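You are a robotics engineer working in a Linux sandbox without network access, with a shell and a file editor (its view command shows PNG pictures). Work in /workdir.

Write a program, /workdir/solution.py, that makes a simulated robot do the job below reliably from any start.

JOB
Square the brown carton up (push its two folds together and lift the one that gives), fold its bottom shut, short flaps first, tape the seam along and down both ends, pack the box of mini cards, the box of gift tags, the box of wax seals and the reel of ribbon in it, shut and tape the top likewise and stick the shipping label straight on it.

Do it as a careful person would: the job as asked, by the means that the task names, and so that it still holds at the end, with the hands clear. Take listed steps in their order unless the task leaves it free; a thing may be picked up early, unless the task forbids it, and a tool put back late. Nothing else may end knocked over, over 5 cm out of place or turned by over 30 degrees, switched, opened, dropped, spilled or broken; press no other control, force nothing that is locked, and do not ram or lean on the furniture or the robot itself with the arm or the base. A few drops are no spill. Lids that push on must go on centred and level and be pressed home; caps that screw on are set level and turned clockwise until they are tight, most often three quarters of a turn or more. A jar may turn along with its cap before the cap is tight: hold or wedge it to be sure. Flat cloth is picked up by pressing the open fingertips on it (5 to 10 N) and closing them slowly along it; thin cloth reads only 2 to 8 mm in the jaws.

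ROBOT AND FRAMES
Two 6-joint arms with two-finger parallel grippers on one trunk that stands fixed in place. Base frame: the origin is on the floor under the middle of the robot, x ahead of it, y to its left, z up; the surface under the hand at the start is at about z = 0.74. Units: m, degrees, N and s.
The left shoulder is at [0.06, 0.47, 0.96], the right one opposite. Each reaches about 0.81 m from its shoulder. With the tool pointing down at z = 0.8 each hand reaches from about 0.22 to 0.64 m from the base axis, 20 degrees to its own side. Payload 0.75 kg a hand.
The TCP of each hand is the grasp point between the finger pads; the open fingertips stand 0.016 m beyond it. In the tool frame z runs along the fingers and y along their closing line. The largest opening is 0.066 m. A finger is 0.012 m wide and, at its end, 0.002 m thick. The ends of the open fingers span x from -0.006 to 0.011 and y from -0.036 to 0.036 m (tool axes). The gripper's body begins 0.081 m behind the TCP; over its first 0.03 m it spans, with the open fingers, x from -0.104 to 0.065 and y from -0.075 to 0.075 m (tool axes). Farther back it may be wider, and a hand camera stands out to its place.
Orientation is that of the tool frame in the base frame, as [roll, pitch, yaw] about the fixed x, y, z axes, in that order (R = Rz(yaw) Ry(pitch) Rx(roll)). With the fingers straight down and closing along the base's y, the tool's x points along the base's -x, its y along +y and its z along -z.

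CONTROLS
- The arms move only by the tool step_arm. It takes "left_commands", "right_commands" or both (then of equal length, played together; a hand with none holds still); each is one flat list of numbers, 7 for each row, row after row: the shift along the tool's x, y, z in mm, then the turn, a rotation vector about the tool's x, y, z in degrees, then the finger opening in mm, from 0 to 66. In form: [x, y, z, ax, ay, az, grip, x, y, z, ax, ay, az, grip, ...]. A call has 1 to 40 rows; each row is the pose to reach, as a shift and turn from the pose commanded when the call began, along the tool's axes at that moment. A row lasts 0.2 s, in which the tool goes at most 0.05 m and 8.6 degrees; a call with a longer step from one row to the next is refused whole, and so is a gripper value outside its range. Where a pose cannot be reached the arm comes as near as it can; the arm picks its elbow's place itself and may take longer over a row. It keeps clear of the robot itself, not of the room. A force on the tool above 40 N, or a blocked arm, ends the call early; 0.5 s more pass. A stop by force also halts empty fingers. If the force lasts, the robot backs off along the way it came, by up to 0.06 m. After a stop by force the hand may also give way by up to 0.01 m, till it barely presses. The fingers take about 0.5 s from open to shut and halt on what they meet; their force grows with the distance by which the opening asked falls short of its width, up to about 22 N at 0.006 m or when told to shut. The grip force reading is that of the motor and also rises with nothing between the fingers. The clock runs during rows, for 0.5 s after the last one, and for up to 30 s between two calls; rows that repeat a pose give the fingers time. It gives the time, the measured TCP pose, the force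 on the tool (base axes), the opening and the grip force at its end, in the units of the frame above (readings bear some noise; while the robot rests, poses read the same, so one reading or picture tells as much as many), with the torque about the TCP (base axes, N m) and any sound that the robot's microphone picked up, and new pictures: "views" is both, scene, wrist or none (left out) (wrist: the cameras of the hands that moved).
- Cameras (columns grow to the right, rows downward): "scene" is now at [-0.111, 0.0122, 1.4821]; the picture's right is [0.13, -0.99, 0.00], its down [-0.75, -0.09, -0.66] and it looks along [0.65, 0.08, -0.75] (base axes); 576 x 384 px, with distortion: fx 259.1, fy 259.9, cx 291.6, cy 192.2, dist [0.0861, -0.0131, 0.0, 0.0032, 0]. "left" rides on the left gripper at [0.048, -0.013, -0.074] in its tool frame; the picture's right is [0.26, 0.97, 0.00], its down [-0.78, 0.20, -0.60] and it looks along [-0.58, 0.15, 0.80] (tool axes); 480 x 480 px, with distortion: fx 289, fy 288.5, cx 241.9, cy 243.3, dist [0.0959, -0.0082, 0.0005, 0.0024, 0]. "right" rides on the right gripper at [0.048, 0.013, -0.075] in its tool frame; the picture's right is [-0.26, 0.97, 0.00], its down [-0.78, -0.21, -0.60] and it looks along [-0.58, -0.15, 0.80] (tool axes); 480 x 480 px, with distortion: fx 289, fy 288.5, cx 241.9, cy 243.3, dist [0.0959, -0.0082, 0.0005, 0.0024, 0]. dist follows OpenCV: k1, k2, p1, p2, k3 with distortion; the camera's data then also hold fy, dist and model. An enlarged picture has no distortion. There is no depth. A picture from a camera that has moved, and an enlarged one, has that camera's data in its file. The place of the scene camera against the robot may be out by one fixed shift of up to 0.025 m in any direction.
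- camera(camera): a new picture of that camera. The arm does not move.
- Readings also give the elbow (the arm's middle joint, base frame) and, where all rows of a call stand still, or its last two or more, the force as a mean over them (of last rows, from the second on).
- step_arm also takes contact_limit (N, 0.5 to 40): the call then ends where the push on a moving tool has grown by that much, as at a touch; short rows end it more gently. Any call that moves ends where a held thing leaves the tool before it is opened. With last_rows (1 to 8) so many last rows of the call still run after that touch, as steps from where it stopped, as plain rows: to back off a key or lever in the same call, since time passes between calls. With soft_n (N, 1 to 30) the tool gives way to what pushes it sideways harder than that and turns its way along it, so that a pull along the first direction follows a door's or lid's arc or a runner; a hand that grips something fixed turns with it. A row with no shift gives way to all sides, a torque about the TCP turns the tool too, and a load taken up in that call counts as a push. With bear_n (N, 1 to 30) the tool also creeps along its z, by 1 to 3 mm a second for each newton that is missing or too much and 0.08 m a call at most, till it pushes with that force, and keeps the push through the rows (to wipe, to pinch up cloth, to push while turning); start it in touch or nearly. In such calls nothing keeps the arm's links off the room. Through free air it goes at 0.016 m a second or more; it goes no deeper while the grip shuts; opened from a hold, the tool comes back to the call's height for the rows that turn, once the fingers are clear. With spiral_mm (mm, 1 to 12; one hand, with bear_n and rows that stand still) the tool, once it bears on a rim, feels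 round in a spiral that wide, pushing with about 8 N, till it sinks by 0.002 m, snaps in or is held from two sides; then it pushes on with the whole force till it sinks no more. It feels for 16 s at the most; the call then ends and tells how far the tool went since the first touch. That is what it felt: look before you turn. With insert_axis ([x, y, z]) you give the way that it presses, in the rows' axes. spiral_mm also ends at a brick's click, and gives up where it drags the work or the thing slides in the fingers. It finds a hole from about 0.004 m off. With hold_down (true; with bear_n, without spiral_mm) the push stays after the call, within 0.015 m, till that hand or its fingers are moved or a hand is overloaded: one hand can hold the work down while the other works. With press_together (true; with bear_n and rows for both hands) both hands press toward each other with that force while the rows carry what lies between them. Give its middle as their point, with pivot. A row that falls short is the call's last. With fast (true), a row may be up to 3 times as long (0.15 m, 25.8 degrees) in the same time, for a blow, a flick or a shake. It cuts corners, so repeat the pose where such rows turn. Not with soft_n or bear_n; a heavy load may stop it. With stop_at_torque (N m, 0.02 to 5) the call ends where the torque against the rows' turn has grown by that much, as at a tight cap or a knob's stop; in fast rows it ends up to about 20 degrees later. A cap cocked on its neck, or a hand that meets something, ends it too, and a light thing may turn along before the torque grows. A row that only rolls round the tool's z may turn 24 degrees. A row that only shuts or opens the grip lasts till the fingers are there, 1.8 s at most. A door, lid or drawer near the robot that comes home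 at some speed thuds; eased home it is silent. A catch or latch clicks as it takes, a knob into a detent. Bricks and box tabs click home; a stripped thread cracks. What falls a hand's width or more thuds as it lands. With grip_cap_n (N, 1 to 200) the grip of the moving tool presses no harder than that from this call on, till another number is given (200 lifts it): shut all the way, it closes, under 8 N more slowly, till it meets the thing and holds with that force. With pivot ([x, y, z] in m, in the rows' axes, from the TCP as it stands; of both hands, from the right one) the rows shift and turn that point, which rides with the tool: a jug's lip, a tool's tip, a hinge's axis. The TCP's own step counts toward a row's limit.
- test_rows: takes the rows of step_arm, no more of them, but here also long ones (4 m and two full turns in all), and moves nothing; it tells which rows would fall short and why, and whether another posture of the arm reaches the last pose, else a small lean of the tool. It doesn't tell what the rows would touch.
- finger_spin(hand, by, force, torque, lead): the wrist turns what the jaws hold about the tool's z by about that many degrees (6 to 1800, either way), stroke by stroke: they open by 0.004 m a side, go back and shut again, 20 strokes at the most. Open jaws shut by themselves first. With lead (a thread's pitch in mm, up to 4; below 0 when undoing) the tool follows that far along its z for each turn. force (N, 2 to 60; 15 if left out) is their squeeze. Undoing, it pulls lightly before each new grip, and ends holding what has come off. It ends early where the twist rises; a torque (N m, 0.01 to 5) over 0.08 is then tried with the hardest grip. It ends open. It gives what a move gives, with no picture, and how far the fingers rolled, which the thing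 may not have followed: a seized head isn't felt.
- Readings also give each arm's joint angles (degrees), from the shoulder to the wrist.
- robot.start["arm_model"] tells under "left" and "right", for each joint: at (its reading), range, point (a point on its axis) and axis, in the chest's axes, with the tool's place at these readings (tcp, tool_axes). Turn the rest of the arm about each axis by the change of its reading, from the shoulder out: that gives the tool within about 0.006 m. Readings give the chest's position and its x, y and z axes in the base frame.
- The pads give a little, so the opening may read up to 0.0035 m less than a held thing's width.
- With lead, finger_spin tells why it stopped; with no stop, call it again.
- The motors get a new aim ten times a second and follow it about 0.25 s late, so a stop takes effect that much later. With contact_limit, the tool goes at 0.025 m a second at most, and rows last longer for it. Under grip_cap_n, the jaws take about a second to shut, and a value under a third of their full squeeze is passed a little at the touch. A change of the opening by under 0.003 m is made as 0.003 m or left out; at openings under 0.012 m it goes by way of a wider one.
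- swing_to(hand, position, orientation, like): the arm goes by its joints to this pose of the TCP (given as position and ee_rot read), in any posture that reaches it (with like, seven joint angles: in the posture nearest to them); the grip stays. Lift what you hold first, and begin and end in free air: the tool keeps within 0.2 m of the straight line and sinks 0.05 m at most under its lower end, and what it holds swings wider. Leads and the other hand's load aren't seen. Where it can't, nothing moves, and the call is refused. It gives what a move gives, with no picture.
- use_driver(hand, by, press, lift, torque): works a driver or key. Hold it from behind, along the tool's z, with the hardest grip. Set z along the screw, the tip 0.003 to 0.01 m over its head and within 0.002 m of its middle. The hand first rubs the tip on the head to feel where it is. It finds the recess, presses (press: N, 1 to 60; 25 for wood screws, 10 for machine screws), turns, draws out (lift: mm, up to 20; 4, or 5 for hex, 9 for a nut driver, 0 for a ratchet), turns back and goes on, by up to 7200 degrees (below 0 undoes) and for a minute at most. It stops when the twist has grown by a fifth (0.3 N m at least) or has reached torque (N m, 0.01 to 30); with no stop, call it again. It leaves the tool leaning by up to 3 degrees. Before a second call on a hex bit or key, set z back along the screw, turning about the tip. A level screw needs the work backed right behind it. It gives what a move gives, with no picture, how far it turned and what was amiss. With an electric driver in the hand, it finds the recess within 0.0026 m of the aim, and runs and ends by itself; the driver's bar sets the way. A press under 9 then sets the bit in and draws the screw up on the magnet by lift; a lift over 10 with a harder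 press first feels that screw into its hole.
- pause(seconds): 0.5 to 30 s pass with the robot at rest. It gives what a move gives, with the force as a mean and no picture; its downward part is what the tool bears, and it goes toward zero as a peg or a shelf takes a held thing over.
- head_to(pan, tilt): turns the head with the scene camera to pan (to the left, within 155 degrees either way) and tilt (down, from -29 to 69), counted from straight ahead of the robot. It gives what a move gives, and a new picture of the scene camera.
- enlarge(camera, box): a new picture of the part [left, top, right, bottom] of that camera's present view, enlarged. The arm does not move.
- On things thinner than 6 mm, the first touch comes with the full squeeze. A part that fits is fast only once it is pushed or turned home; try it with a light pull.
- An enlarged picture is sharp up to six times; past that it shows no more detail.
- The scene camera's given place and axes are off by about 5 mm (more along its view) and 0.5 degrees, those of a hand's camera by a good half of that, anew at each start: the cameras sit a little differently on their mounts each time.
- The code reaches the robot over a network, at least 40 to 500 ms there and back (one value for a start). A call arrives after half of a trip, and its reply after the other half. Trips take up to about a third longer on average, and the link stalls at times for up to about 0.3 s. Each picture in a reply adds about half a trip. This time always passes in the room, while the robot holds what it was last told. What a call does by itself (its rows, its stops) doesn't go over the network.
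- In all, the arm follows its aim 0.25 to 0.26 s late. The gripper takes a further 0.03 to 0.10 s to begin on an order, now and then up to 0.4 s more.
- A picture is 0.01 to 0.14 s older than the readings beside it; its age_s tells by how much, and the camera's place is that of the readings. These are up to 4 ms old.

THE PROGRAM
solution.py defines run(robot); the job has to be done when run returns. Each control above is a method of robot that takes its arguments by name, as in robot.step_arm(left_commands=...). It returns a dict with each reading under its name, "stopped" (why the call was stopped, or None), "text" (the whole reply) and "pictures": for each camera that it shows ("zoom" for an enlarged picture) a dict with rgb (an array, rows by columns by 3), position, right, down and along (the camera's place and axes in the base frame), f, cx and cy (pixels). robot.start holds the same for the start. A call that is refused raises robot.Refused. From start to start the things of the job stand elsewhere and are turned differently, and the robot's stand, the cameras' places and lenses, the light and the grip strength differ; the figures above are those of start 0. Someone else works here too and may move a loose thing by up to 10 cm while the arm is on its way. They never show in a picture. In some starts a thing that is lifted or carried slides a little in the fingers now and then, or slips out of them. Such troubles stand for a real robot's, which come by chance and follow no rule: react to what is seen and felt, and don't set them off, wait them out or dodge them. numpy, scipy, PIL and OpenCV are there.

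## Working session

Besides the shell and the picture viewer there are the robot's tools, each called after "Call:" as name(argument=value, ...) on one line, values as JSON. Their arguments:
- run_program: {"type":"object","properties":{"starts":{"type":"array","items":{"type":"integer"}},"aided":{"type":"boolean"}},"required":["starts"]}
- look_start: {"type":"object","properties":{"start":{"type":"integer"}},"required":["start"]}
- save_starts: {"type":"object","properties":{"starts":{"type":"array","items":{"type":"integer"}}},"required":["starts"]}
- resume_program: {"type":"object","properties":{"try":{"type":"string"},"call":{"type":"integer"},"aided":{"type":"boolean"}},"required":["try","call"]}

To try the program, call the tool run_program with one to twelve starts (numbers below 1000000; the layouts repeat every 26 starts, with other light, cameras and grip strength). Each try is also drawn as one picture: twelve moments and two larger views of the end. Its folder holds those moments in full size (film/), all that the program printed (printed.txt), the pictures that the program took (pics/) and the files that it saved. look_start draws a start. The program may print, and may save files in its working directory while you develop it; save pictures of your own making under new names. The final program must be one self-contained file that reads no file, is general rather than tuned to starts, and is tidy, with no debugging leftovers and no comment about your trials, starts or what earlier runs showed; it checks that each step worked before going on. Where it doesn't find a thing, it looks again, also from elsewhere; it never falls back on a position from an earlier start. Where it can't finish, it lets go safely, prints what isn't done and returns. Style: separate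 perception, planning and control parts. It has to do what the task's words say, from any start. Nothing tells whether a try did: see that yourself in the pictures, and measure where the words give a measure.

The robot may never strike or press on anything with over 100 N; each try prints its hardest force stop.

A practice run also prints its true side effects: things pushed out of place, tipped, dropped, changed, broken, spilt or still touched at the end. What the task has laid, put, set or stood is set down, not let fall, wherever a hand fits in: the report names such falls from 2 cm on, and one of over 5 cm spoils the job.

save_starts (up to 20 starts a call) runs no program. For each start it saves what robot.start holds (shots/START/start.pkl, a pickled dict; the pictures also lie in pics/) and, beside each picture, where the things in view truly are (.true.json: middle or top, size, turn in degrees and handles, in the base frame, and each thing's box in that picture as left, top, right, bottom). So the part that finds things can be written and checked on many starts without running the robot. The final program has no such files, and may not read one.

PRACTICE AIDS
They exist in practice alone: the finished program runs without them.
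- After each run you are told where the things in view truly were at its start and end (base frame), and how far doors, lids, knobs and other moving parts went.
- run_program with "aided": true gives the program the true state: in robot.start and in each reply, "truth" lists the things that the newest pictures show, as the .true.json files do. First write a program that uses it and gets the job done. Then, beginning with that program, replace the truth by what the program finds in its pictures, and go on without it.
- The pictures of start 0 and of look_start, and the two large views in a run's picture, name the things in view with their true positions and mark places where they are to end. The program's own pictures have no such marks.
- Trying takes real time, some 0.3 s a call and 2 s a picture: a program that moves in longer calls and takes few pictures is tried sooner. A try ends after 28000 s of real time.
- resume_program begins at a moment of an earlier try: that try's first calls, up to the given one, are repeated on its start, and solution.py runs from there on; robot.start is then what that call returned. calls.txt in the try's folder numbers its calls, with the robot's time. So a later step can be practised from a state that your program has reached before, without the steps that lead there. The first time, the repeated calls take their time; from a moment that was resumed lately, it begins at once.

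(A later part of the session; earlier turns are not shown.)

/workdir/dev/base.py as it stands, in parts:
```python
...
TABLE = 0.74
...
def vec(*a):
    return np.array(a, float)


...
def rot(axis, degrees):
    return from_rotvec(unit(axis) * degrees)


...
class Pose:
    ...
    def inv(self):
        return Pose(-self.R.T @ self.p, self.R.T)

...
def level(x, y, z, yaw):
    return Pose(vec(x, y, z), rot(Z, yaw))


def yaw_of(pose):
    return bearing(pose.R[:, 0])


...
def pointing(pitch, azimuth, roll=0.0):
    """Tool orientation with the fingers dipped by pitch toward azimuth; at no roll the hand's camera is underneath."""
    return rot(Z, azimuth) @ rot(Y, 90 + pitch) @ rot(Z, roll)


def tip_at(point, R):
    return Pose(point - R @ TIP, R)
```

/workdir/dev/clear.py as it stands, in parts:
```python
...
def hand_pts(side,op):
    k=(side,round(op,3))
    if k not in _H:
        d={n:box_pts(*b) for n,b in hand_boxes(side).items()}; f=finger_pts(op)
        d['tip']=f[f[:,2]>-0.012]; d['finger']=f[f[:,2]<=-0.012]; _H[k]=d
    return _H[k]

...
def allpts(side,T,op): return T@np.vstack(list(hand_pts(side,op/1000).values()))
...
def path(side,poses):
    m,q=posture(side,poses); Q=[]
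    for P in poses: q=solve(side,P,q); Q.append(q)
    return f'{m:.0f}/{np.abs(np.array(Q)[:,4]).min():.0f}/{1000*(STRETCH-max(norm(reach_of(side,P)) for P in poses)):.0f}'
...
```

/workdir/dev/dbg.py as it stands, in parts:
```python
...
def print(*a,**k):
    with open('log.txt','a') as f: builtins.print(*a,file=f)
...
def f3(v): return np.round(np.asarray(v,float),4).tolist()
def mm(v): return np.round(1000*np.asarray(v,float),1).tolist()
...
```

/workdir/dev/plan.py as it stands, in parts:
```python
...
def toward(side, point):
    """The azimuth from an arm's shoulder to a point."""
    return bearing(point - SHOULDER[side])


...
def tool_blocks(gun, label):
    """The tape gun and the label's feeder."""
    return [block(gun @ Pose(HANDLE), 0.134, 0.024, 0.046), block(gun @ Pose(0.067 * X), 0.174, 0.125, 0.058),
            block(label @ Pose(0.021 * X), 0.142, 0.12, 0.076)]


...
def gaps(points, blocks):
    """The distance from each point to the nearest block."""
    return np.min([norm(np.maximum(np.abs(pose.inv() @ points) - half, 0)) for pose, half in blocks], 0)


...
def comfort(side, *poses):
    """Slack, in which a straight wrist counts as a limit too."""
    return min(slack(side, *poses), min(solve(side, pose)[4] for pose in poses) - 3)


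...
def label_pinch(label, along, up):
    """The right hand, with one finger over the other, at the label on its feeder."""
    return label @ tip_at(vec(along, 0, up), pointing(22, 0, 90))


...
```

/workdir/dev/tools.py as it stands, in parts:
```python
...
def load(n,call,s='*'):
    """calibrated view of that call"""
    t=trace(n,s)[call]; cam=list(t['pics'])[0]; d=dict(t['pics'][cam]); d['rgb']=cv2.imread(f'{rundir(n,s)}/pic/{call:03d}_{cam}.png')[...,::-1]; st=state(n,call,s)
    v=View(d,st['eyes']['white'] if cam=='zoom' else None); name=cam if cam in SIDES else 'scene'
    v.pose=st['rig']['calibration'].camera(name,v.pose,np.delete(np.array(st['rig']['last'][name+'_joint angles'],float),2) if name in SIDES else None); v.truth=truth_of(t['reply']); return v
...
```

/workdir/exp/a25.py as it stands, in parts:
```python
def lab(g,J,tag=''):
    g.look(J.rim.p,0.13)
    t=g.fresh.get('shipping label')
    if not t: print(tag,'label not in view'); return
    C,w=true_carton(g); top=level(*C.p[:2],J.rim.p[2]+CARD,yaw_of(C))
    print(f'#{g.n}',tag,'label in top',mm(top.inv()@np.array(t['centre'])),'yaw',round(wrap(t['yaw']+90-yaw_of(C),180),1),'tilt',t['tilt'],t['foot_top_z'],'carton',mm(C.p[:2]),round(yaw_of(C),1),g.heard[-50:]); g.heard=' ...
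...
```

```bash
cd /workdir && cat dev/clear.py && cat dev/base.py
```

```text
exec(open('/workdir/dev/tools.py').read())
def box_pts(P,half,step=0.006):
    ax=[np.linspace(-h,h,max(2,int(np.ceil(2*h/step))+1)) for h in half]
    G=np.stack(np.meshgrid(*ax,indexing='ij'),-1).reshape(-1,3)
    return P@G[(np.abs(np.abs(G)-half)<1e-9).any(1)]
def hand_boxes(side):
    sy=-0.013 if side=='left' else 0.013
    return dict(rail=(Pose(vec(0.004,0,-0.092)),vec(0.026,0.075,0.011)),
      plate=(Pose(vec(-0.004,0,-0.095)),vec(0.033,0.045,0.012)),
      motor=(Pose(vec(-0.006,0,-0.15)),vec(0.03,0.028,0.05)),
      d405=(Pose(vec(-0.0874,0,-0.115),rot(Y,25)),vec(0.021,0.021,0.0115)),
      mount=(Pose(vec(-0.055,0,-0.13)),vec(0.025,0.012,0.008)),
      cube=(Pose(vec(0.052,sy,-0.08),rot(Y,-36)),vec(0.009,0.009,0.009)))
def finger_pts(op):
    out=[]
    for z in np.arange(0.016,-0.081,-0.005):
        t=(0.016-z)/0.097; x0,x1=-0.004-0.024*t,0.009+0.01*t; th=0.002+0.024*t
        for s in (1,-1):
            out+=[(x,s*(op/2+y),z) for x in np.linspace(x0,x1,4) for y in (0,th)]
    return np.array(out)
_H={}
def hand_pts(side,op):
    k=(side,round(op,3))
    if k not in _H:
        d={n:box_pts(*b) for n,b in hand_boxes(side).items()}; f=finger_pts(op)
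        d['tip']=f[f[:,2]>-0.012]; d['finger']=f[f[:,2]<=-0.012]; _H[k]=d
    return _H[k]

NAMES=[k+w for k in ('wall','bot','top') for w in ('F','R','B','L')]
def face_dist(faces,pts):
    c,u,v=faces.transpose(1,0,2); n=np.cross(u,v); n/=norm(n)[:,None]
    d=pts[:,None]-c; a=np.clip((d*u).sum(-1)/(u*u).sum(-1),0,1); b=np.clip((d*v).sum(-1)/(v*v).sum(-1),0,1)
    return norm(d-a[...,None]*u-b[...,None]*v).min(0)
def gap(side,T,op,faces,skip=('tip',),ignore=()):
    o=[(round(1000*d),n,NAMES[i]) for n,p in hand_pts(side,op/1000).items() if n not in skip for i,d in enumerate(face_dist(faces,T@p)) if (n,NAMES[i]) not in ignore]
    return min(o)
def allpts(side,T,op): return T@np.vstack(list(hand_pts(side,op/1000).values()))
def deck(side,T,op,x=0.2,z=0.835):
    P=allpts(side,T,op); return round(1000*np.hypot(np.maximum(P[:,0]-x,0),np.maximum(P[:,2]-z,0)).min())
def floor(side,T,op,skip=('tip','finger')):
    return round(1000*(min((T@p)[:,2].min() for n,p in hand_pts(side,op/1000).items() if n not in skip)-TABLE))
def path(side,poses):
    m,q=posture(side,poses); Q=[]
    for P in poses: q=solve(side,P,q); Q.append(q)
    return f'{m:.0f}/{np.abs(np.array(Q)[:,4]).min():.0f}/{1000*(STRETCH-max(norm(reach_of(side,P)) for P in poses)):.0f}'
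def hands(TL,TR,opl=0,opr=0):
    from scipy.spatial import cKDTree
    return round(1000*cKDTree(allpts('left',TL,opl)).query(allpts('right',TR,opr))[0].min())
import contextlib
import itertools

import numpy as np
import cv2
from scipy.ndimage import map_coordinates
from scipy.optimize import least_squares, minimize
from scipy.spatial.transform import Rotation

X, Y, Z = np.eye(3)
TABLE = 0.74


class Trouble(Exception):
    """A step has not worked."""


class Refusal(Trouble):
    """The robot has turned a call down."""


class Stopped(Trouble):
    """An arm has not got to the end of its move."""


class Slipped(Stopped):
    """What a hand held has left it."""


class Flaw(Trouble):
    """A step has not worked well, but the job can go on."""


def vec(*a):
    return np.array(a, float)


def unit(v):
    v = np.asarray(v, float)
    return v / np.linalg.norm(v)


def rot(axis, degrees):
    return from_rotvec(unit(axis) * degrees)


def rotvec(R):
    return np.degrees(Rotation.from_matrix(R).as_rotvec())


def from_rotvec(v):
    return cv2.Rodrigues(np.radians(np.asarray(v, float)))[0]


def cos(degrees):
    return np.cos(np.radians(degrees))


def sin(degrees):
    return np.sin(np.radians(degrees))


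def norm(v):
    return np.linalg.norm(v, axis=-1)


def ramp(x, low, high):
    return np.clip((x - low) / (high - low), 0, 1)


def wrap(a, period=360.0):
    return (a + period / 2) % period - period / 2


def heading(degrees):
    return vec(cos(degrees), sin(degrees), 0)


def bearing(v):
    return np.degrees(np.arctan2(v[1], v[0]))


def tool_axes(z, x=None, y=None):
    """Tool orientation with the fingers along z and x (or y) as near as can be to the given way."""
    z = unit(z)
    if x is not None:
        y = unit(np.cross(z, x))
    else:
        y = unit(y - z * (np.asarray(y) @ z))
    return np.column_stack([np.cross(y, z), y, z])


class Pose:
    def __init__(self, p, R=None):
        self.p = np.array(p, float)
        self.R = np.eye(3) if R is None else np.array(R, float)

    def __matmul__(self, other):
        if isinstance(other, Pose):
            return Pose(self.p + self.R @ other.p, self.R @ other.R)
        return self.p + np.asarray(other, float) @ self.R.T

    def inv(self):
        return Pose(-self.R.T @ self.p, self.R.T)

    def shifted(self, d):
        return Pose(self.p + d, self.R)

    def turned(self, axis, degrees, about=None):
        R = rot(axis, degrees)
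        about = self.p if about is None else about
        return Pose(about + R @ (self.p - about), R @ self.R)

    def toward(self, other, s):
        return Pose(self.p + s * (other.p - self.p), self.R @ from_rotvec(s * rotvec(self.R.T @ other.R)))

    def __repr__(self):
        return 'P(%s z%s x%s)' % (np.round(self.p, 4), np.round(self.R[:, 2], 3), np.round(self.R[:, 0], 3))


def nudge(x):
    """The pose of a small shift (m) and turn (degrees), given as six numbers."""
    return Pose(x[:3], from_rotvec(x[3:]))


def level(x, y, z, yaw):
    return Pose(vec(x, y, z), rot(Z, yaw))


def yaw_of(pose):
    return bearing(pose.R[:, 0])


SIDES = ('left', 'right')
SHOULDER = {'left': vec(0.06, 0.47, 0.9601), 'right': vec(0.06, -0.47, 0.9601)}
SIGN = {'left': -1.0, 'right': 1.0}
UPPER, UPPER_BEND, FORE, HAND, STRETCH = 0.3059, 11.3, 0.30, 0.1997, 0.598
LIMITS = np.array([[-175, 175], [-104, 70], [2, 178], [-175, 175], [-105, 126], [-175, 175]], float)
TIP, TIP_HALF = vec(0.0025, 0, 0.016), 0.0065


def chain(side, q):
    """The elbow, the wrist and the tool's pose for joint angles q (the six that move)."""
    s = SIGN[side]
    R1 = rot(Z, s * q[0])
    elbow = SHOULDER[side] + R1 @ rot(Y, q[1] + UPPER_BEND) @ (UPPER * Z)
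    R3 = R1 @ rot(Y, q[1] + q[2])
    wrist = elbow + R3 @ (FORE * Z)
    R6 = R3 @ rot(Z, s * q[3]) @ rot(Y, q[4]) @ rot(Z, s * q[5])
    return elbow, wrist, Pose(wrist + HAND * R6[:, 2], R6)


def reach_of(side, pose):
    """From the shoulder to the wrist."""
    return pose.p - HAND * pose.R[:, 2] - SHOULDER[side]


def solve(side, pose, like=None):
    """Joint angles for a tool pose, with the wrist bent the way that is nearest to like."""
    s, w = SIGN[side], reach_of(side, pose)
    d = np.clip(norm(w), 0.05, STRETCH)
    lean = np.degrees(np.arctan2(np.hypot(w[0], w[1]), w[2]) - np.arccos((UPPER ** 2 + d * d - FORE ** 2) / (2 * UPPER * d)))
    bend = 180 - np.degrees(np.arccos((UPPER ** 2 + FORE ** 2 - d * d) / (2 * UPPER * FORE)))
    q0, q1, q2 = s * bearing(w), lean - UPPER_BEND, bend + UPPER_BEND
    M = (rot(Z, s * q0) @ rot(Y, q1 + q2)).T @ pose.R
    q3, q5 = s * bearing(M[:2, 2]), s * bearing(vec(-M[2, 0], M[2, 1]))
    q4 = np.degrees(np.arccos(np.clip(M[2, 2], -1, 1)))
    if like is not None and abs(wrap(q3 - like[3])) > 90:
        q3, q4, q5 = wrap(q3 + 180), -q4, wrap(q5 + 180)
    return vec(q0, q1, q2, q3, q4, q5)


def posture(side, poses):
    """The better of the wrist's two ways through these poses: its slack and the first joint angles.

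    Slack is degrees to the nearest joint limit, or as many half millimetres to full stretch."""
    ways = []
    for q in (np.zeros(6), vec(0, 0, 0, 180, 0, 0)):
        path = []
        for pose in poses:
            q = solve(side, pose, q)
            path.append(path[-1] + wrap(q - path[-1]) if path else q)
        ways.append((np.minimum(path - LIMITS[:, 0], LIMITS[:, 1] - path).min(0), path[0]))
    margins, q = max(ways, key=lambda way: min(way[0][3:].min(), 40) - 0.01 * abs(way[1][3]))
    return min(margins.min(), min(2000 * (STRETCH - norm(reach_of(side, pose))) for pose in poses)), q


def slack(side, *poses):
    return posture(side, poses)[0]


def pointing(pitch, azimuth, roll=0.0):
    """Tool orientation with the fingers dipped by pitch toward azimuth; at no roll the hand's camera is underneath."""
    return rot(Z, azimuth) @ rot(Y, 90 + pitch) @ rot(Z, roll)


def tip_at(point, R):
    return Pose(point - R @ TIP, R)
```

```bash
cd /workdir && cat dev/shapes.py && cat dev/tidy_test.py | head -24
```

```text
LONG, SHORT, DEEP, FLAP, CARD = 0.2, 0.14, 0.1, 0.07, 0.003
SHORT_FLAP, LONG_FLAP, SHUT = {'left': 3, 'right': 1}, {'left': 0, 'right': 2}, (90, 92, 90, 92)


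class Carton:
    """The carton: x runs along the long walls, y to the front wall, z to the top. Flap angles count inward."""

    def __init__(self, pose, corner=90.0, bottom=(0, 0, 0, 0), top=(0, 0, 0, 0)):
        self.pose, self.corner, self.bottom, self.top = pose, corner, np.array(bottom, float), np.array(top, float)

    def faces(self):
        """The outer faces of the four walls, bottom flaps and top flaps, each as a corner and two edges."""
        across = heading(-self.corner)
        faces = np.zeros((3, 4, 3, 3))
        walls = ((X, -SHORT / 2 * across, LONG), (across, LONG / 2 * X, SHORT),
                 (-X, SHORT / 2 * across, LONG), (-across, -LONG / 2 * X, SHORT))
        for i, (along, middle, length) in enumerate(walls):
            out = np.cross(Z, along)
            hinge, width, flap = (DEEP / 2, 0.198, 0.0705) if length == LONG else (DEEP / 2 - CARD, 0.134, 0.072)
            faces[0, i] = middle + CARD * out - (length / 2 + 0.002) * along - hinge * Z, (length + 0.004) * along, 2 * hinge * Z
            for k, (end, fold) in enumerate(((-Z, self.bottom[i]), (Z, self.top[i]))):
                c, s = np.cos(np.radians(fold)), np.sin(np.radians(fold))
                root = middle + CARD * (c * out + max(s, 0) * end) + hinge * end
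                faces[k + 1, i] = root - width / 2 * along, width * along, flap * (c * end - s * out)
        faces = faces.reshape(12, 3, 3) @ self.pose.R.T
        faces[:, 0] += self.pose.p
        return faces


def cast(faces, origin, rays):
    """For each ray the nearest face that it meets (-1 for none) and its distance."""
    corner, u, v = faces.transpose(1, 0, 2)
    normal = np.cross(u, v)
    duals = np.linalg.inv(np.stack([u, v, normal], -1))
    far = ((corner - origin) * normal).sum(1) / (rays @ normal.T + 1e-15)
    a, b = (((origin - corner) * d).sum(1) + far * (rays @ d.T) for d in (duals[:, 0], duals[:, 1]))
    far = np.where((far > 0) & (a >= 0) & (a <= 1) & (b >= 0) & (b <= 1), far, 9.0)
    nearest = far.min(1)
    return np.where(nearest < 9, far.argmin(1), -1), nearest


def rim(faces, count=12):
    """Points round the edges of the faces, with the edges' directions and their faces' numbers."""
    t = (np.arange(count) + 0.7) / (count + 0.4)
    a, b = np.concatenate([t, t, 0 * t, 0 * t + 1]), np.concatenate([0 * t, 0 * t + 1, t, t])
    points = faces[:, None, 0] + a[:, None] * faces[:, None, 1] + b[:, None] * faces[:, None, 2]
    return points.reshape(-1, 3), np.repeat(faces[:, 1:], 2 * count, 1).reshape(-1, 3), np.repeat(np.arange(len(faces)), 4 * count)


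def match_edges(view, faces, reach):
    """Looks across each visible edge of the card for the edge in the picture, up to reach (m) away."""
    points, ways, owner = rim(faces)
    px, scale = view.project(points), view.scale(points)
    tangent = view.project(points + 0.01 * ways) - px
    tangent /= np.linalg.norm(tangent, axis=1, keepdims=True) + 1e-9
    normal = tangent[:, ::-1] * [1, -1]
    distance = np.linalg.norm(points - view.pose.p, axis=1)
    sides = [cast(faces, view.pose.p, view.rays(px + s * 0.003 * scale[:, None] * normal)) for s in (-1, 1)]
    (face_a, _), (face_b, _) = sides
    open_view = cast(faces, view.pose.p, (points - view.pose.p) / distance[:, None])[1] > distance - 0.004
    planes = np.cross(faces[:, 1], faces[:, 2])
    planes /= np.linalg.norm(planes, axis=1, keepdims=True)
    outline = (face_a < 0) != (face_b < 0)
    bend = (face_a >= 0) & (face_b >= 0) & ((np.abs((planes[face_a] * planes[face_b]).sum(1)) < 0.85)
                                            | (np.abs(sides[0][1] - sides[1][1]) > 0.03) & (face_a != face_b))
    inside = (px > 3).all(1) & (px < np.array(view.light.shape[::-1]) - 4).all(1)
    use = np.flatnonzero(open_view & inside & (outline | bend) & ((face_a == owner) | (face_b == owner)))
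    normal = np.where((face_a < 0)[:, None], -normal, normal)[use]
    step = np.maximum(0.5, reach * scale[use] / 14)
    offsets = np.arange(-17, 18) * step[:, None]
    grid = px[use, None, None] + offsets[..., None, None] * normal[:, None, None] \
        + np.arange(-2, 3)[:, None] * (0.0012 * scale[use, None] * tangent[use])[:, None, None]
    strip = view.sample(view.colours, grid).mean(2)
    card, light = card_like(strip), np.nan_to_num(strip[..., 0], nan=-3)
    before, after = (lambda a: (a[:, :-6] + a[:, 1:-5] + a[:, 2:-4]) / 3), (lambda a: (a[:, 4:-2] + a[:, 5:-1] + a[:, 6:]) / 3)
    outer = (before(card) - after(card)) * ramp(light[:, 6:], -1.1, -0.8)
    inner = np.tanh(np.abs(before(light) - after(light)) / 0.25) * np.minimum(before(card), after(card))
    score = np.where(outline[use, None], outer, inner) * (1 - 0.3 * np.linspace(-1, 1, 29) ** 2)
    near = np.abs(np.arange(29) - score.argmax(1)[:, None]) <= 3
    peak = near * np.maximum(score - 0.6 * score.max(1, keepdims=True), 0) + 1e-9 * near
    found = (peak * offsets[:, 3:-3]).sum(1) / peak.sum(1)
    weight = ramp(score.max(1), 0.12, 0.5) * np.where(outline[use], 1.0, 0.6)
    return use, normal, px[use] + found[:, None] * normal, weight, scale[use]


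def fit_faces(views, build, start, spread, reaches=(0.03, 0.02, 0.012, 0.007, 0.004)):
    """Varies the numbers of build until its faces lie on the card's edges. Returns them and the share of edge that fits."""
    start, spread = np.array(start, float), np.array(spread, float)
    x = start.copy()
    for reach in reaches:
        matches = [match_edges(view, build(x), reach) for view in views]

        def misses(x):
            points = rim(build(x))[0]
            return np.concatenate([((view.project(points[use]) - px) * normal).sum(1) / scale
                                   for view, (use, normal, px, _, scale) in zip(views, matches)])

        weight = np.concatenate([m[3] for m in matches])
        slopes = np.column_stack([(misses(x + 0.01 * s) - misses(x - 0.01 * s)) / 0.02 for s in np.diag(spread)])
        miss, move = misses(x), np.zeros(len(x))
        for width in np.geomspace(reach, reach / 5, 6):
            w = weight / (1 + ((miss + slopes @ move) / width) ** 2) ** 2 / 0.004 ** 2
            move = np.linalg.solve(slopes.T @ (w[:, None] * slopes) + np.eye(len(x)), (start - x) / spread - slopes.T @ (w * miss))
        x = x + move * spread
    fits = (weight > 0.2) & (np.abs(misses(x)) < 0.0025)
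    return x, fits.sum() / max(len(fits), 1)


exec(open('/workdir/dev/maps.py').read().split("if __name__")[0])
import time
from multiprocessing import Pool
def sim(s):
    T=LAY[s]; im=base(s); o=[]
    goods={n:level(t[0],t[1],TABLE+GOODS[n][0][2],t[2]) for n,t in zip(GOODS,T['goods'])}
    tools=tool_blocks(level(T['G'][0],T['G'][1],0,T['G'][2]),level(T['L'][0],T['L'][1],0,T['L'][2]+90))
    t=layout(s).get('pack of tissue paper'); tis=block(level(*t['centre'],t['yaw']) if t else level(0.5,{0:.41,6:.46,7:.51,16:.47}.get(s,max(0.38,max(g[1] for g in T['goods'])+0.12)),0,0),0.26,0.13,0.016)
    place=vec(*T['C'])
    if s==11: place[2]=wrap(place[2]+180)
    def bare_for(extra):
        B=[tis]+extra+[good_block(n,t) for n,t in goods.items()]+tools
        return lambda P: np.minimum(np.minimum(gaps(P,B),P[:,0]-(0.285 if s==9 else 0.235)),(tis[0].p[1]+0.065)-P[:,1])
    def do(n,r,col):
        kind,m=r
        new=m[2]@grasp(*m[1]).inv() if kind=='carry' else goods[n].shifted(m[1][-1].p-m[1][0].p)
        o.append(f"{kind}-{n.split()[-1]}-{m[0][0]}{m[1][1] if kind=='carry' else ''}")
        cv2.line(im,px(goods[n].p),px(new.p),col); goods[n]=new; rect(im,new,*GOODS[n][0][:2],col)
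    t0=time.time(); left=set()
    for k in range(14):
        way,moved=plan_squaring(place,goods,tools)
        hard=[n for n in goods if n not in moved and n not in left and not packing_grasp(n,goods[n],tools+[DECK])]; r=None
        for n in sorted(moved,key=lambda n:-goods[n].p[1])+hard:
            blocks=[DECK,flat_block(place)]+tools+[good_block(m,t) for m,t in goods.items() if m!=n]
```

```bash
cd /workdir && sed -n 1,12p dev/maps.py | cut -c1-200; cat > /tmp/lab.py <<'EOF'
exec(open('/workdir/dev/clear.py').read())
LAY=pickle.load(open('/workdir/dev/layouts.pkl','rb'))
for s in range(26):
    T=LAY[s]; gun=level(T['G'][0],T['G'][1],TABLE+0.029,T['G'][2]); lab=level(T['L'][0],T['L'][1],0.815,T['L'][2]+90)
    B=tool_blocks(gun,lab)[:2]
    o=[]
    for pitch,az in ((22,0),(28,0),(34,0),(22,-20),(22,20)):
        P=[lab@Pose(np.zeros(3),rot(Z,az))@tip_at(vec(a,0,u),pointing(pitch,0,90)) for a,u in ((-0.08,0.012),(-0.03,-0.003),(-0.07,0.01))]
        o.append(f"{1000*min(gaps(allpts('right',p,0.024),B).min() for p in P):4.0f}/{comfort('right',*P):3.0f}/{path('right',P)}")
    print(s,f3(lab.p[:2]),round(yaw_of(lab)),round(toward('right',lab.p)),'gun in label',mm((lab.inv()@(gun@Pose(0.067*X))).p[:2]),*o)
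P=label_pinch(level(0,0,0.815,0),-0.03,-0.003)
print({n:round((P@p)[:,2].min(),3) for n,p in hand_pts('right',0.024).items()})
EOF
python3 /tmp/lab.py
```

```text
exec(open('/workdir/dev/tools.py').read())
LAY=pickle.load(open('/workdir/dev/layouts.pkl','rb'))
S=330
def px(p): return (int((0.55-p[1])*S),int((0.85-p[0])*S))
def rect(im,pose,l,w,col,t=1):
    cv2.polylines(im,[np.array([px(pose@vec(a*l/2,b*w/2,0)) for a,b in((1,1),(1,-1),(-1,-1),(-1,1))])],True,col,t,cv2.LINE_AA)
COLS=((200,180,0),(230,100,170),(0,120,255),(230,0,0))
def base(s):
    T=LAY[s]; im=np.full((int(0.7*S),int(1.15*S),3),255,np.uint8)
    f=T['C']; F=level(f[0],f[1],0,f[2]); rect(im,F,0.34,0.24,(150,90,30),2); cv2.line(im,px(F.p),px(F@vec(0.17,0,0)),(150,90,30),1)
    rect(im,level(0.352,0,0,-50),0.2,0.14,(180,180,180))
    for n,t,col in zip(GOODS,T['goods'],COLS): rect(im,level(t[0],t[1],0,t[2]),*GOODS[n][0][:2],col,2)
0 [0.63, -0.294] 8 17 gun in label [-112.6, -158.0]   36/ 32/32/42/221   48/ 29/34/32/215   59/ 19/36/22/206   61/ 28/28/48/183    4/ 32/32/42/218
1 [0.75, -0.328] 10 12 gun in label [-275.6, -118.5]   30/ 21/21/24/119   34/ 12/22/15/112   38/  2/23/5/102   41/ 17/17/33/97    0/ 18/18/31/101
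2 [0.729, -0.285] 26 15 gun in label [-189.9, 61.6]    0/ 21/21/28/123    0/ 17/23/20/116    6/ 10/23/13/106    0/ 21/21/28/125    8/ 15/15/41/82
3 [0.685, -0.349] -13 11 gun in label [-27.6, -194.5]   64/ 25/25/41/158   71/ 27/27/34/153   78/ 26/29/29/145  119/ 18/18/55/98   36/ 28/28/35/185
4 [0.605, -0.26] 3 21 gun in label [-37.1, -200.1]   52/ 32/32/45/221   60/ 33/34/36/216   68/ 25/36/28/207  105/ 26/26/53/168   36/ 33/33/43/237
5 [0.636, -0.347] 22 12 gun in label [-167.4, 7.4]    0/ 32/32/43/227    0/ 30/35/33/221    6/ 21/37/24/211    0/ 32/32/43/228    0/ 28/28/49/184
6 [0.499, -0.265] 11 25 gun in label [-10.6, -148.3]   59/ 31/31/58/323   64/ 32/32/47/319   67/ 34/34/37/311   89/ 36/36/59/272   25/ 28/28/58/332
7 [0.673, -0.206] 7 23 gun in label [-204.0, -85.4]    0/ 24/24/34/143    2/ 23/25/26/137    7/ 17/27/20/128   36/ 17/17/47/95    0/ 25/25/31/154
8 [0.648, -0.32] 0 14 gun in label [-98.9, -130.3]   36/ 30/30/41/205   40/ 29/33/32/199   47/ 21/35/24/190   48/ 25/25/50/158    0/ 31/31/40/213
9 [0.69, -0.204] 7 23 gun in label [-138.7, -141.3]   36/ 22/22/32/127   44/ 21/23/24/121   51/ 16/24/19/112   47/ 15/15/46/80    0/ 23/23/28/138
10 [0.673, -0.165] 6 26 gun in label [-58.1, -136.5]   36/ 20/20/34/118   41/ 22/22/28/113   48/ 20/23/23/104   50/ 12/12/51/65    0/ 23/23/28/138
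11 [0.653, -0.311] -5 15 gun in label [-162.0, -168.1]   36/ 29/29/42/188   48/ 31/31/34/183   59/ 24/33/27/175   67/ 22/22/53/133   10/ 31/31/39/208
12 [0.648, -0.27] 0 19 gun in label [-104.2, -124.0]   29/ 28/28/41/184   34/ 30/30/33/178   39/ 22/32/25/170   44/ 22/22/52/131    0/ 30/30/38/201
13 [0.686, -0.294] 0 16 gun in label [-134.6, -106.7]   11/ 26/26/36/160   20/ 25/28/28/154   22/ 18/29/21/145   36/ 20/20/48/113    0/ 27/27/33/171
14 [0.72, -0.295] 10 15 gun in label [-100.1, -170.1]   36/ 23/23/28/139   48/ 16/25/19/132   59/  7/26/10/122   53/ 19/19/37/111    1/ 22/22/32/127
15 [0.705, -0.162] 4 26 gun in label [-191.0, -197.2]   46/ 16/16/32/87   56/ 17/17/27/81   65/ 18/18/25/72   92/  5/5/52/32   37/ 19/19/22/109
16 [0.648, -0.27] 0 19 gun in label [-108.0, -134.4]   36/ 28/28/41/184   42/ 30/30/33/178   48/ 22/32/25/170   48/ 22/22/52/131    0/ 30/30/38/201
17 [0.742, -0.285] 18 15 gun in label [-259.8, -72.6]    2/ 20/20/24/116   11/ 12/22/15/109   22/  2/22/5/99   36/ 18/18/30/103    0/ 16/16/34/90
18 [0.633, -0.239] 16 22 gun in label [-109.1, -158.7]   34/ 30/30/38/203   42/ 26/32/29/196   45/ 16/34/19/187   41/ 27/27/44/171    0/ 29/29/40/193
19 [0.75, -0.345] -22 10 gun in label [-157.4, -157.6]   20/ 14/14/42/74   27/ 15/15/39/70   36/ 16/16/37/63   46/ -3/-3/65/7    0/ 20/20/28/115
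20 [0.712, -0.267] 13 17 gun in label [-184.6, -11.4]    0/ 23/23/28/139    0/ 16/25/19/133    6/  6/26/9/123    0/ 20/20/37/112    0/ 22/22/32/127
21 [0.741, -0.294] -8 14 gun in label [-197.6, -219.4]   51/ 17/17/34/96   60/ 19/19/28/90   68/ 20/20/26/82  102/  7/7/53/40   44/ 21/21/25/120
22 [0.609, -0.114] 2 33 gun in label [-106.4, -160.0]   36/ 21/21/44/123   48/ 23/23/39/119   59/ 24/24/35/112   64/ 10/10/62/56    7/ 26/26/34/163
23 [0.598, -0.22] 0 25 gun in label [-98.2, -142.6]   36/ 30/30/46/197   48/ 32/32/39/193   56/ 29/34/32/185   56/ 23/23/58/135    3/ 32/32/42/228
24 [0.761, -0.335] 0 11 gun in label [-253.0, -136.4]   30/ 18/18/25/104   36/ 14/20/17/97   40/  9/20/12/88   39/ 12/12/40/66    0/ 19/19/24/105
25 [0.628, -0.237] 0 22 gun in label [-30.5, -207.4]   64/ 28/28/43/183   71/ 30/30/35/178   78/ 26/32/29/170  120/ 21/21/55/125   37/ 31/31/39/208
{'rail': np.float64(0.779), 'plate': np.float64(0.807), 'motor': np.float64(0.829), 'd405': np.float64(0.834), 'mount': np.float64(0.853), 'cube': np.float64(0.847), 'tip': np.float64(0.799), 'finger': np.float64(0.803)}
```

```bash
cd /workdir && grep -hE "thud|left the tool" runs/08[5-9]_*/log.txt runs/09*/log.txt | cut -c1-150 | sed 's/#[0-9]* //; s/row [0-9]*/row/' | sort | uniq -c; sed -n '/^GOODS/,$p' dev/find.py | head -150
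```

```text
      7     raise (Slipped if 'left the tool' in why else Stopped)('an arm was stopped: ' + why.split(';')[0])
      1   step_arm stopped=None ['heard: thud']
     20   step_arm stopped=stopped in row (left hand): the held thing left the tool; the commanded pose is now the  []
     25   step_arm stopped=stopped in row (right hand): the held thing left the tool; the commanded pose is now the []
      1   swing_to stopped=None ['heard: thud, thud']
GOODS = {  # size, inset of the top's coloured border, hue, least colour strength
    'box of mini cards': (vec(0.095, 0.056, 0.034), 0.0078, 27, 0.16),
    'box of gift tags': (vec(0.085, 0.046, 0.028), 0.0065, -54, 0.12),
    'box of wax seals': (vec(0.060, 0.050, 0.030), 0.0060, 178, 0.16),
    'reel of ribbon': (vec(0.054, 0.054, 0.028), 0.0035, -36, 0.55)}
REEL = 'reel of ribbon'
ROLL, HANDLE, ROLLER = vec(0.036, 0.0075, 0), vec(-0.089, -0.019, 0), vec(0.1415, -0.0505, 0)
GUN_HEIGHT, FEEDER_TOP = TABLE + 0.029, TABLE + 0.075


def ground_map(view, z, step, middle=(0.52, 0.0), half=(0.34, 0.66)):
    """The view as a map of the plane at height z: its points and their colours."""
    xs, ys = (m + np.arange(-h, h, step) for m, h in zip(middle, half))
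    grid = np.stack(np.meshgrid(xs, ys, [z], indexing='ij'), -1)[:, :, 0]
    return grid, view.sample(view.colours, view.project(grid))


def bare_table(view):
    """A function that tells how far points lie inside the bare part of the table's top."""
    grid, colours = ground_map(view, TABLE, 0.004)
    _, labels, stats, _ = cv2.connectedComponentsWithStats(np.uint8(table_like(colours) > 0.3), connectivity=4)
    inside = 0.004 * cv2.distanceTransform(np.uint8(labels == 1 + stats[1:, cv2.CC_STAT_AREA].argmax()), cv2.DIST_L2, 3)
    return lambda points: map_coordinates(inside, ((points - grid[0, 0])[:, :2] / 0.004).T, order=1)


def oblong(length, width):
    return lambda x, y: np.maximum(np.abs(x) - length / 2, np.abs(y) - width / 2)


def disc(radius):
    return lambda x, y: np.hypot(x, y) - radius


def best_match(grid, likeness, shape, ring, turns):
    """Where on a map a shape stands out most from the ring round it: the score and the pose."""
    step = grid[1, 0, 0] - grid[0, 0, 0]
    n = int(np.hypot(1 - shape(1.0, 0.0) + ring, 1 - shape(0.0, 1.0) + ring) / step) + 1
    x, y = np.mgrid[-n:n + 1, -n:n + 1] * step
    found = []
    for turn in turns:
        out = shape(x * cos(turn) + y * sin(turn), y * cos(turn) - x * sin(turn))
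        inside = ramp(out, step / 2, -step / 2)
        around = (1 - inside) * ramp(out, ring + step / 2, ring - step / 2)
        inside = inside * (out > -1.5 * ring)
        score = cv2.filter2D(likeness.astype(np.float32), -1, inside / inside.sum() - around / around.sum(),
                             borderType=cv2.BORDER_REPLICATE)
        at = np.unravel_index(score.argmax(), score.shape)
        found.append((score[at], level(*grid[at], turn)))
    return max(found, key=lambda f: f[0])


def find_shape(view, z, likeness, shape, ring, turns, near=None):
    """A coarse search of the table, or of the place near, and a fine one."""
    area = {} if near is None else dict(middle=near[:2], half=(0.17, 0.17))
    grid, colours = ground_map(view, z, 0.002, **area)
    _, pose = best_match(grid, likeness(colours), shape, ring, turns)
    grid, colours = ground_map(view, z, 0.0007, pose.p[:2], (0.075, 0.075))
    return best_match(grid, likeness(colours), shape, ring, yaw_of(pose) + np.arange(-4, 4.1, 1.0) if len(turns) > 1 else turns)


def find_good(view, name, floor=TABLE, near=None):
    """The score and the pose of the middle of a good's top."""
    size, border, hue, strength = GOODS[name]
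    if name == REEL:
        return find_shape(view, floor + size[2], lambda c: hue_like(c, hue, strength), disc(size[0] / 2 - border), border, [0], near)
    return find_shape(view, floor + size[2], lambda c: -hue_like(c, hue, strength), oblong(*(size[:2] - 2 * border)), border,
                      np.arange(-90, 90, 6.0), near)


def find_label(view, near=None):
    """The score and the pose of the white label on its dark feeder, with x pointing from its free end to the other."""
    return max((find_shape(view, FEEDER_TOP, lambda c: ramp(np.nan_to_num(c[..., 0], nan=grey), grey - 0.15, grey + 0.15),
                           oblong(0.1, 0.06), 0.016 if near is None else 0.004, np.arange(-50, 51, 5.0), near)
                for grey in (-0.4, -0.7, -1.0)), key=lambda f: f[0])


def find_stuck_label(view, rim):
    """The score and the pose of the label on top of the shut carton."""
    return find_shape(view, rim.p[2] + CARD, lambda c: -card_like(c), oblong(0.1, 0.06), 0.004, yaw_of(rim) + np.arange(-24, 25, 4.0), rim.p)


def tape_leg(view, rim):
    """How far the tape, which is of a warmer colour than the card, runs down the far wall."""
    down, across = np.mgrid[0.008:0.09:0.002, -0.058:0.059:0.002]
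    warm = view.sample(view.warm, view.project(rim @ np.dstack([0 * down + LONG / 2 + CARD, across, -down])))
    taped = (warm > np.nanpercentile(warm, 30) + 0.25).sum(1) >= 14
    return 0.006 + 0.002 * np.argmin(np.append(taped, False))


def find_gun(view, near=None):
    """The score and the pose of the lying tape gun, from the blue core of its roll and its blue handle."""
    def blue(colours):
        return hue_like(colours, 178, 0.4)

    score, core = find_shape(view, GUN_HEIGHT + 0.025, lambda c: (blue(c) - hue_like(c, 3, 0.45)) / 2, disc(0.0375), 0.012, [0], near)
    grid, colours = ground_map(view, GUN_HEIGHT, 0.001, core.p[:2], (0.24, 0.24))
    span = norm(grid[..., :2] - core.p[:2])
    count, labels, stats, centres = cv2.connectedComponentsWithStats(np.uint8((blue(colours) > 0.5) & (span > 0.085) & (span < 0.17)))
    if count < 2:
        return 0.0, core
    handle = grid[labels == 1 + stats[1:, cv2.CC_STAT_AREA].argmax()]
    out = np.median(span[labels == 1 + stats[1:, cv2.CC_STAT_AREA].argmax()])
    yaw = bearing(core.p - handle.mean(0)) - np.degrees(np.arcsin((ROLL - HANDLE)[1] / out))
    return score * min(1.0, len(handle) / 1500), level(*core.p[:2], GUN_HEIGHT, yaw) @ Pose(-ROLL)


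def grip_on_gun(angle, along=-0.085, up=-0.005):
    """The hand on the gun's handle, in the gun's frame; the angle counts from the handle toward the roll's axis."""
    return Pose(vec(along, HANDLE[1], up), tool_axes(vec(cos(angle), 0, sin(angle)), y=Y))


def fit_held_gun(view, hand):
    """How the gun sits between the fingers, from the outlines of its handle and roll: the score and the grip's numbers."""
    turns = np.arange(0, 360, 10)
    roll = np.array([ROLL + 0.055 * heading(a) + z * Z for a in turns for z in (-0.024, 0.024)])
    handle = HANDLE + np.array(list(itertools.product((-1, 1), repeat=3))) * (0.064, 0.0105, 0.015)
    blue, orange = hue_like(view.colours, 178, 0.3), hue_like(view.colours, 0, 0.75)
    hidden = ramp(view.light, -1.0, -1.4) * (1 - blue) * (1 - orange)
    parts = [(handle, np.cumsum(2 * blue - 1 + hidden, 1)), (roll, np.cumsum(2 * orange - 1 + blue + hidden, 1))]

    def score(grip):
        gun, total = hand @ grip_on_gun(*grip).inv(), 0.0
        for points, sums in parts:
            hull = cv2.convexHull(np.float32(view.project(gun @ points)))[:, 0].astype(float)
            step = np.roll(hull, -1, 0) - hull
            line = (hull[:, None] + np.linspace(0.01, 0.99, 50)[:, None] * step[:, None]) - (0.5, 0)
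            total += map_coordinates(sums, (line[..., 1], line[..., 0]), order=1, mode='nearest').mean(1) @ step[:, 1]
        return total / view.scale(gun.p) ** 2 / 0.013

    start, unit_step = vec(max(range(0, 100, 4), key=lambda angle: score((angle,))), -0.085, -0.005), vec(3, 0.006, 0.006)
    fit = minimize(lambda x: -score(start + x * unit_step), np.zeros(3), method='Nelder-Mead',
                   options=dict(initial_simplex=np.vstack([np.zeros(3), np.eye(3)]), xatol=0.02, fatol=1e-4))
    return -fit.fun, start + fit.x * unit_step


def flat_carton(x, y, yaw):
    """The flat carton with its middle there and its back wall toward yaw."""
    way = heading(yaw)
    return Carton(Pose(vec(x, y, TABLE + 0.0052), np.column_stack([way, -Z, np.cross(Z, way)])), 2.0)


def find_flat(view):
    """Middle and direction of the flat carton, to half a turn, or None."""
    grid, colours = ground_map(view, TABLE + 0.008, 0.006)
    score, pose = best_match(grid, card_like(colours) - table_like(colours), oblong(LONG + SHORT, DEEP + 2 * FLAP), 0.03,
                             np.arange(-90, 90, 5.0))
    return vec(*pose.p[:2], yaw_of(pose)) if score > 1.0 else None


def fit_flat(view, place):
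```

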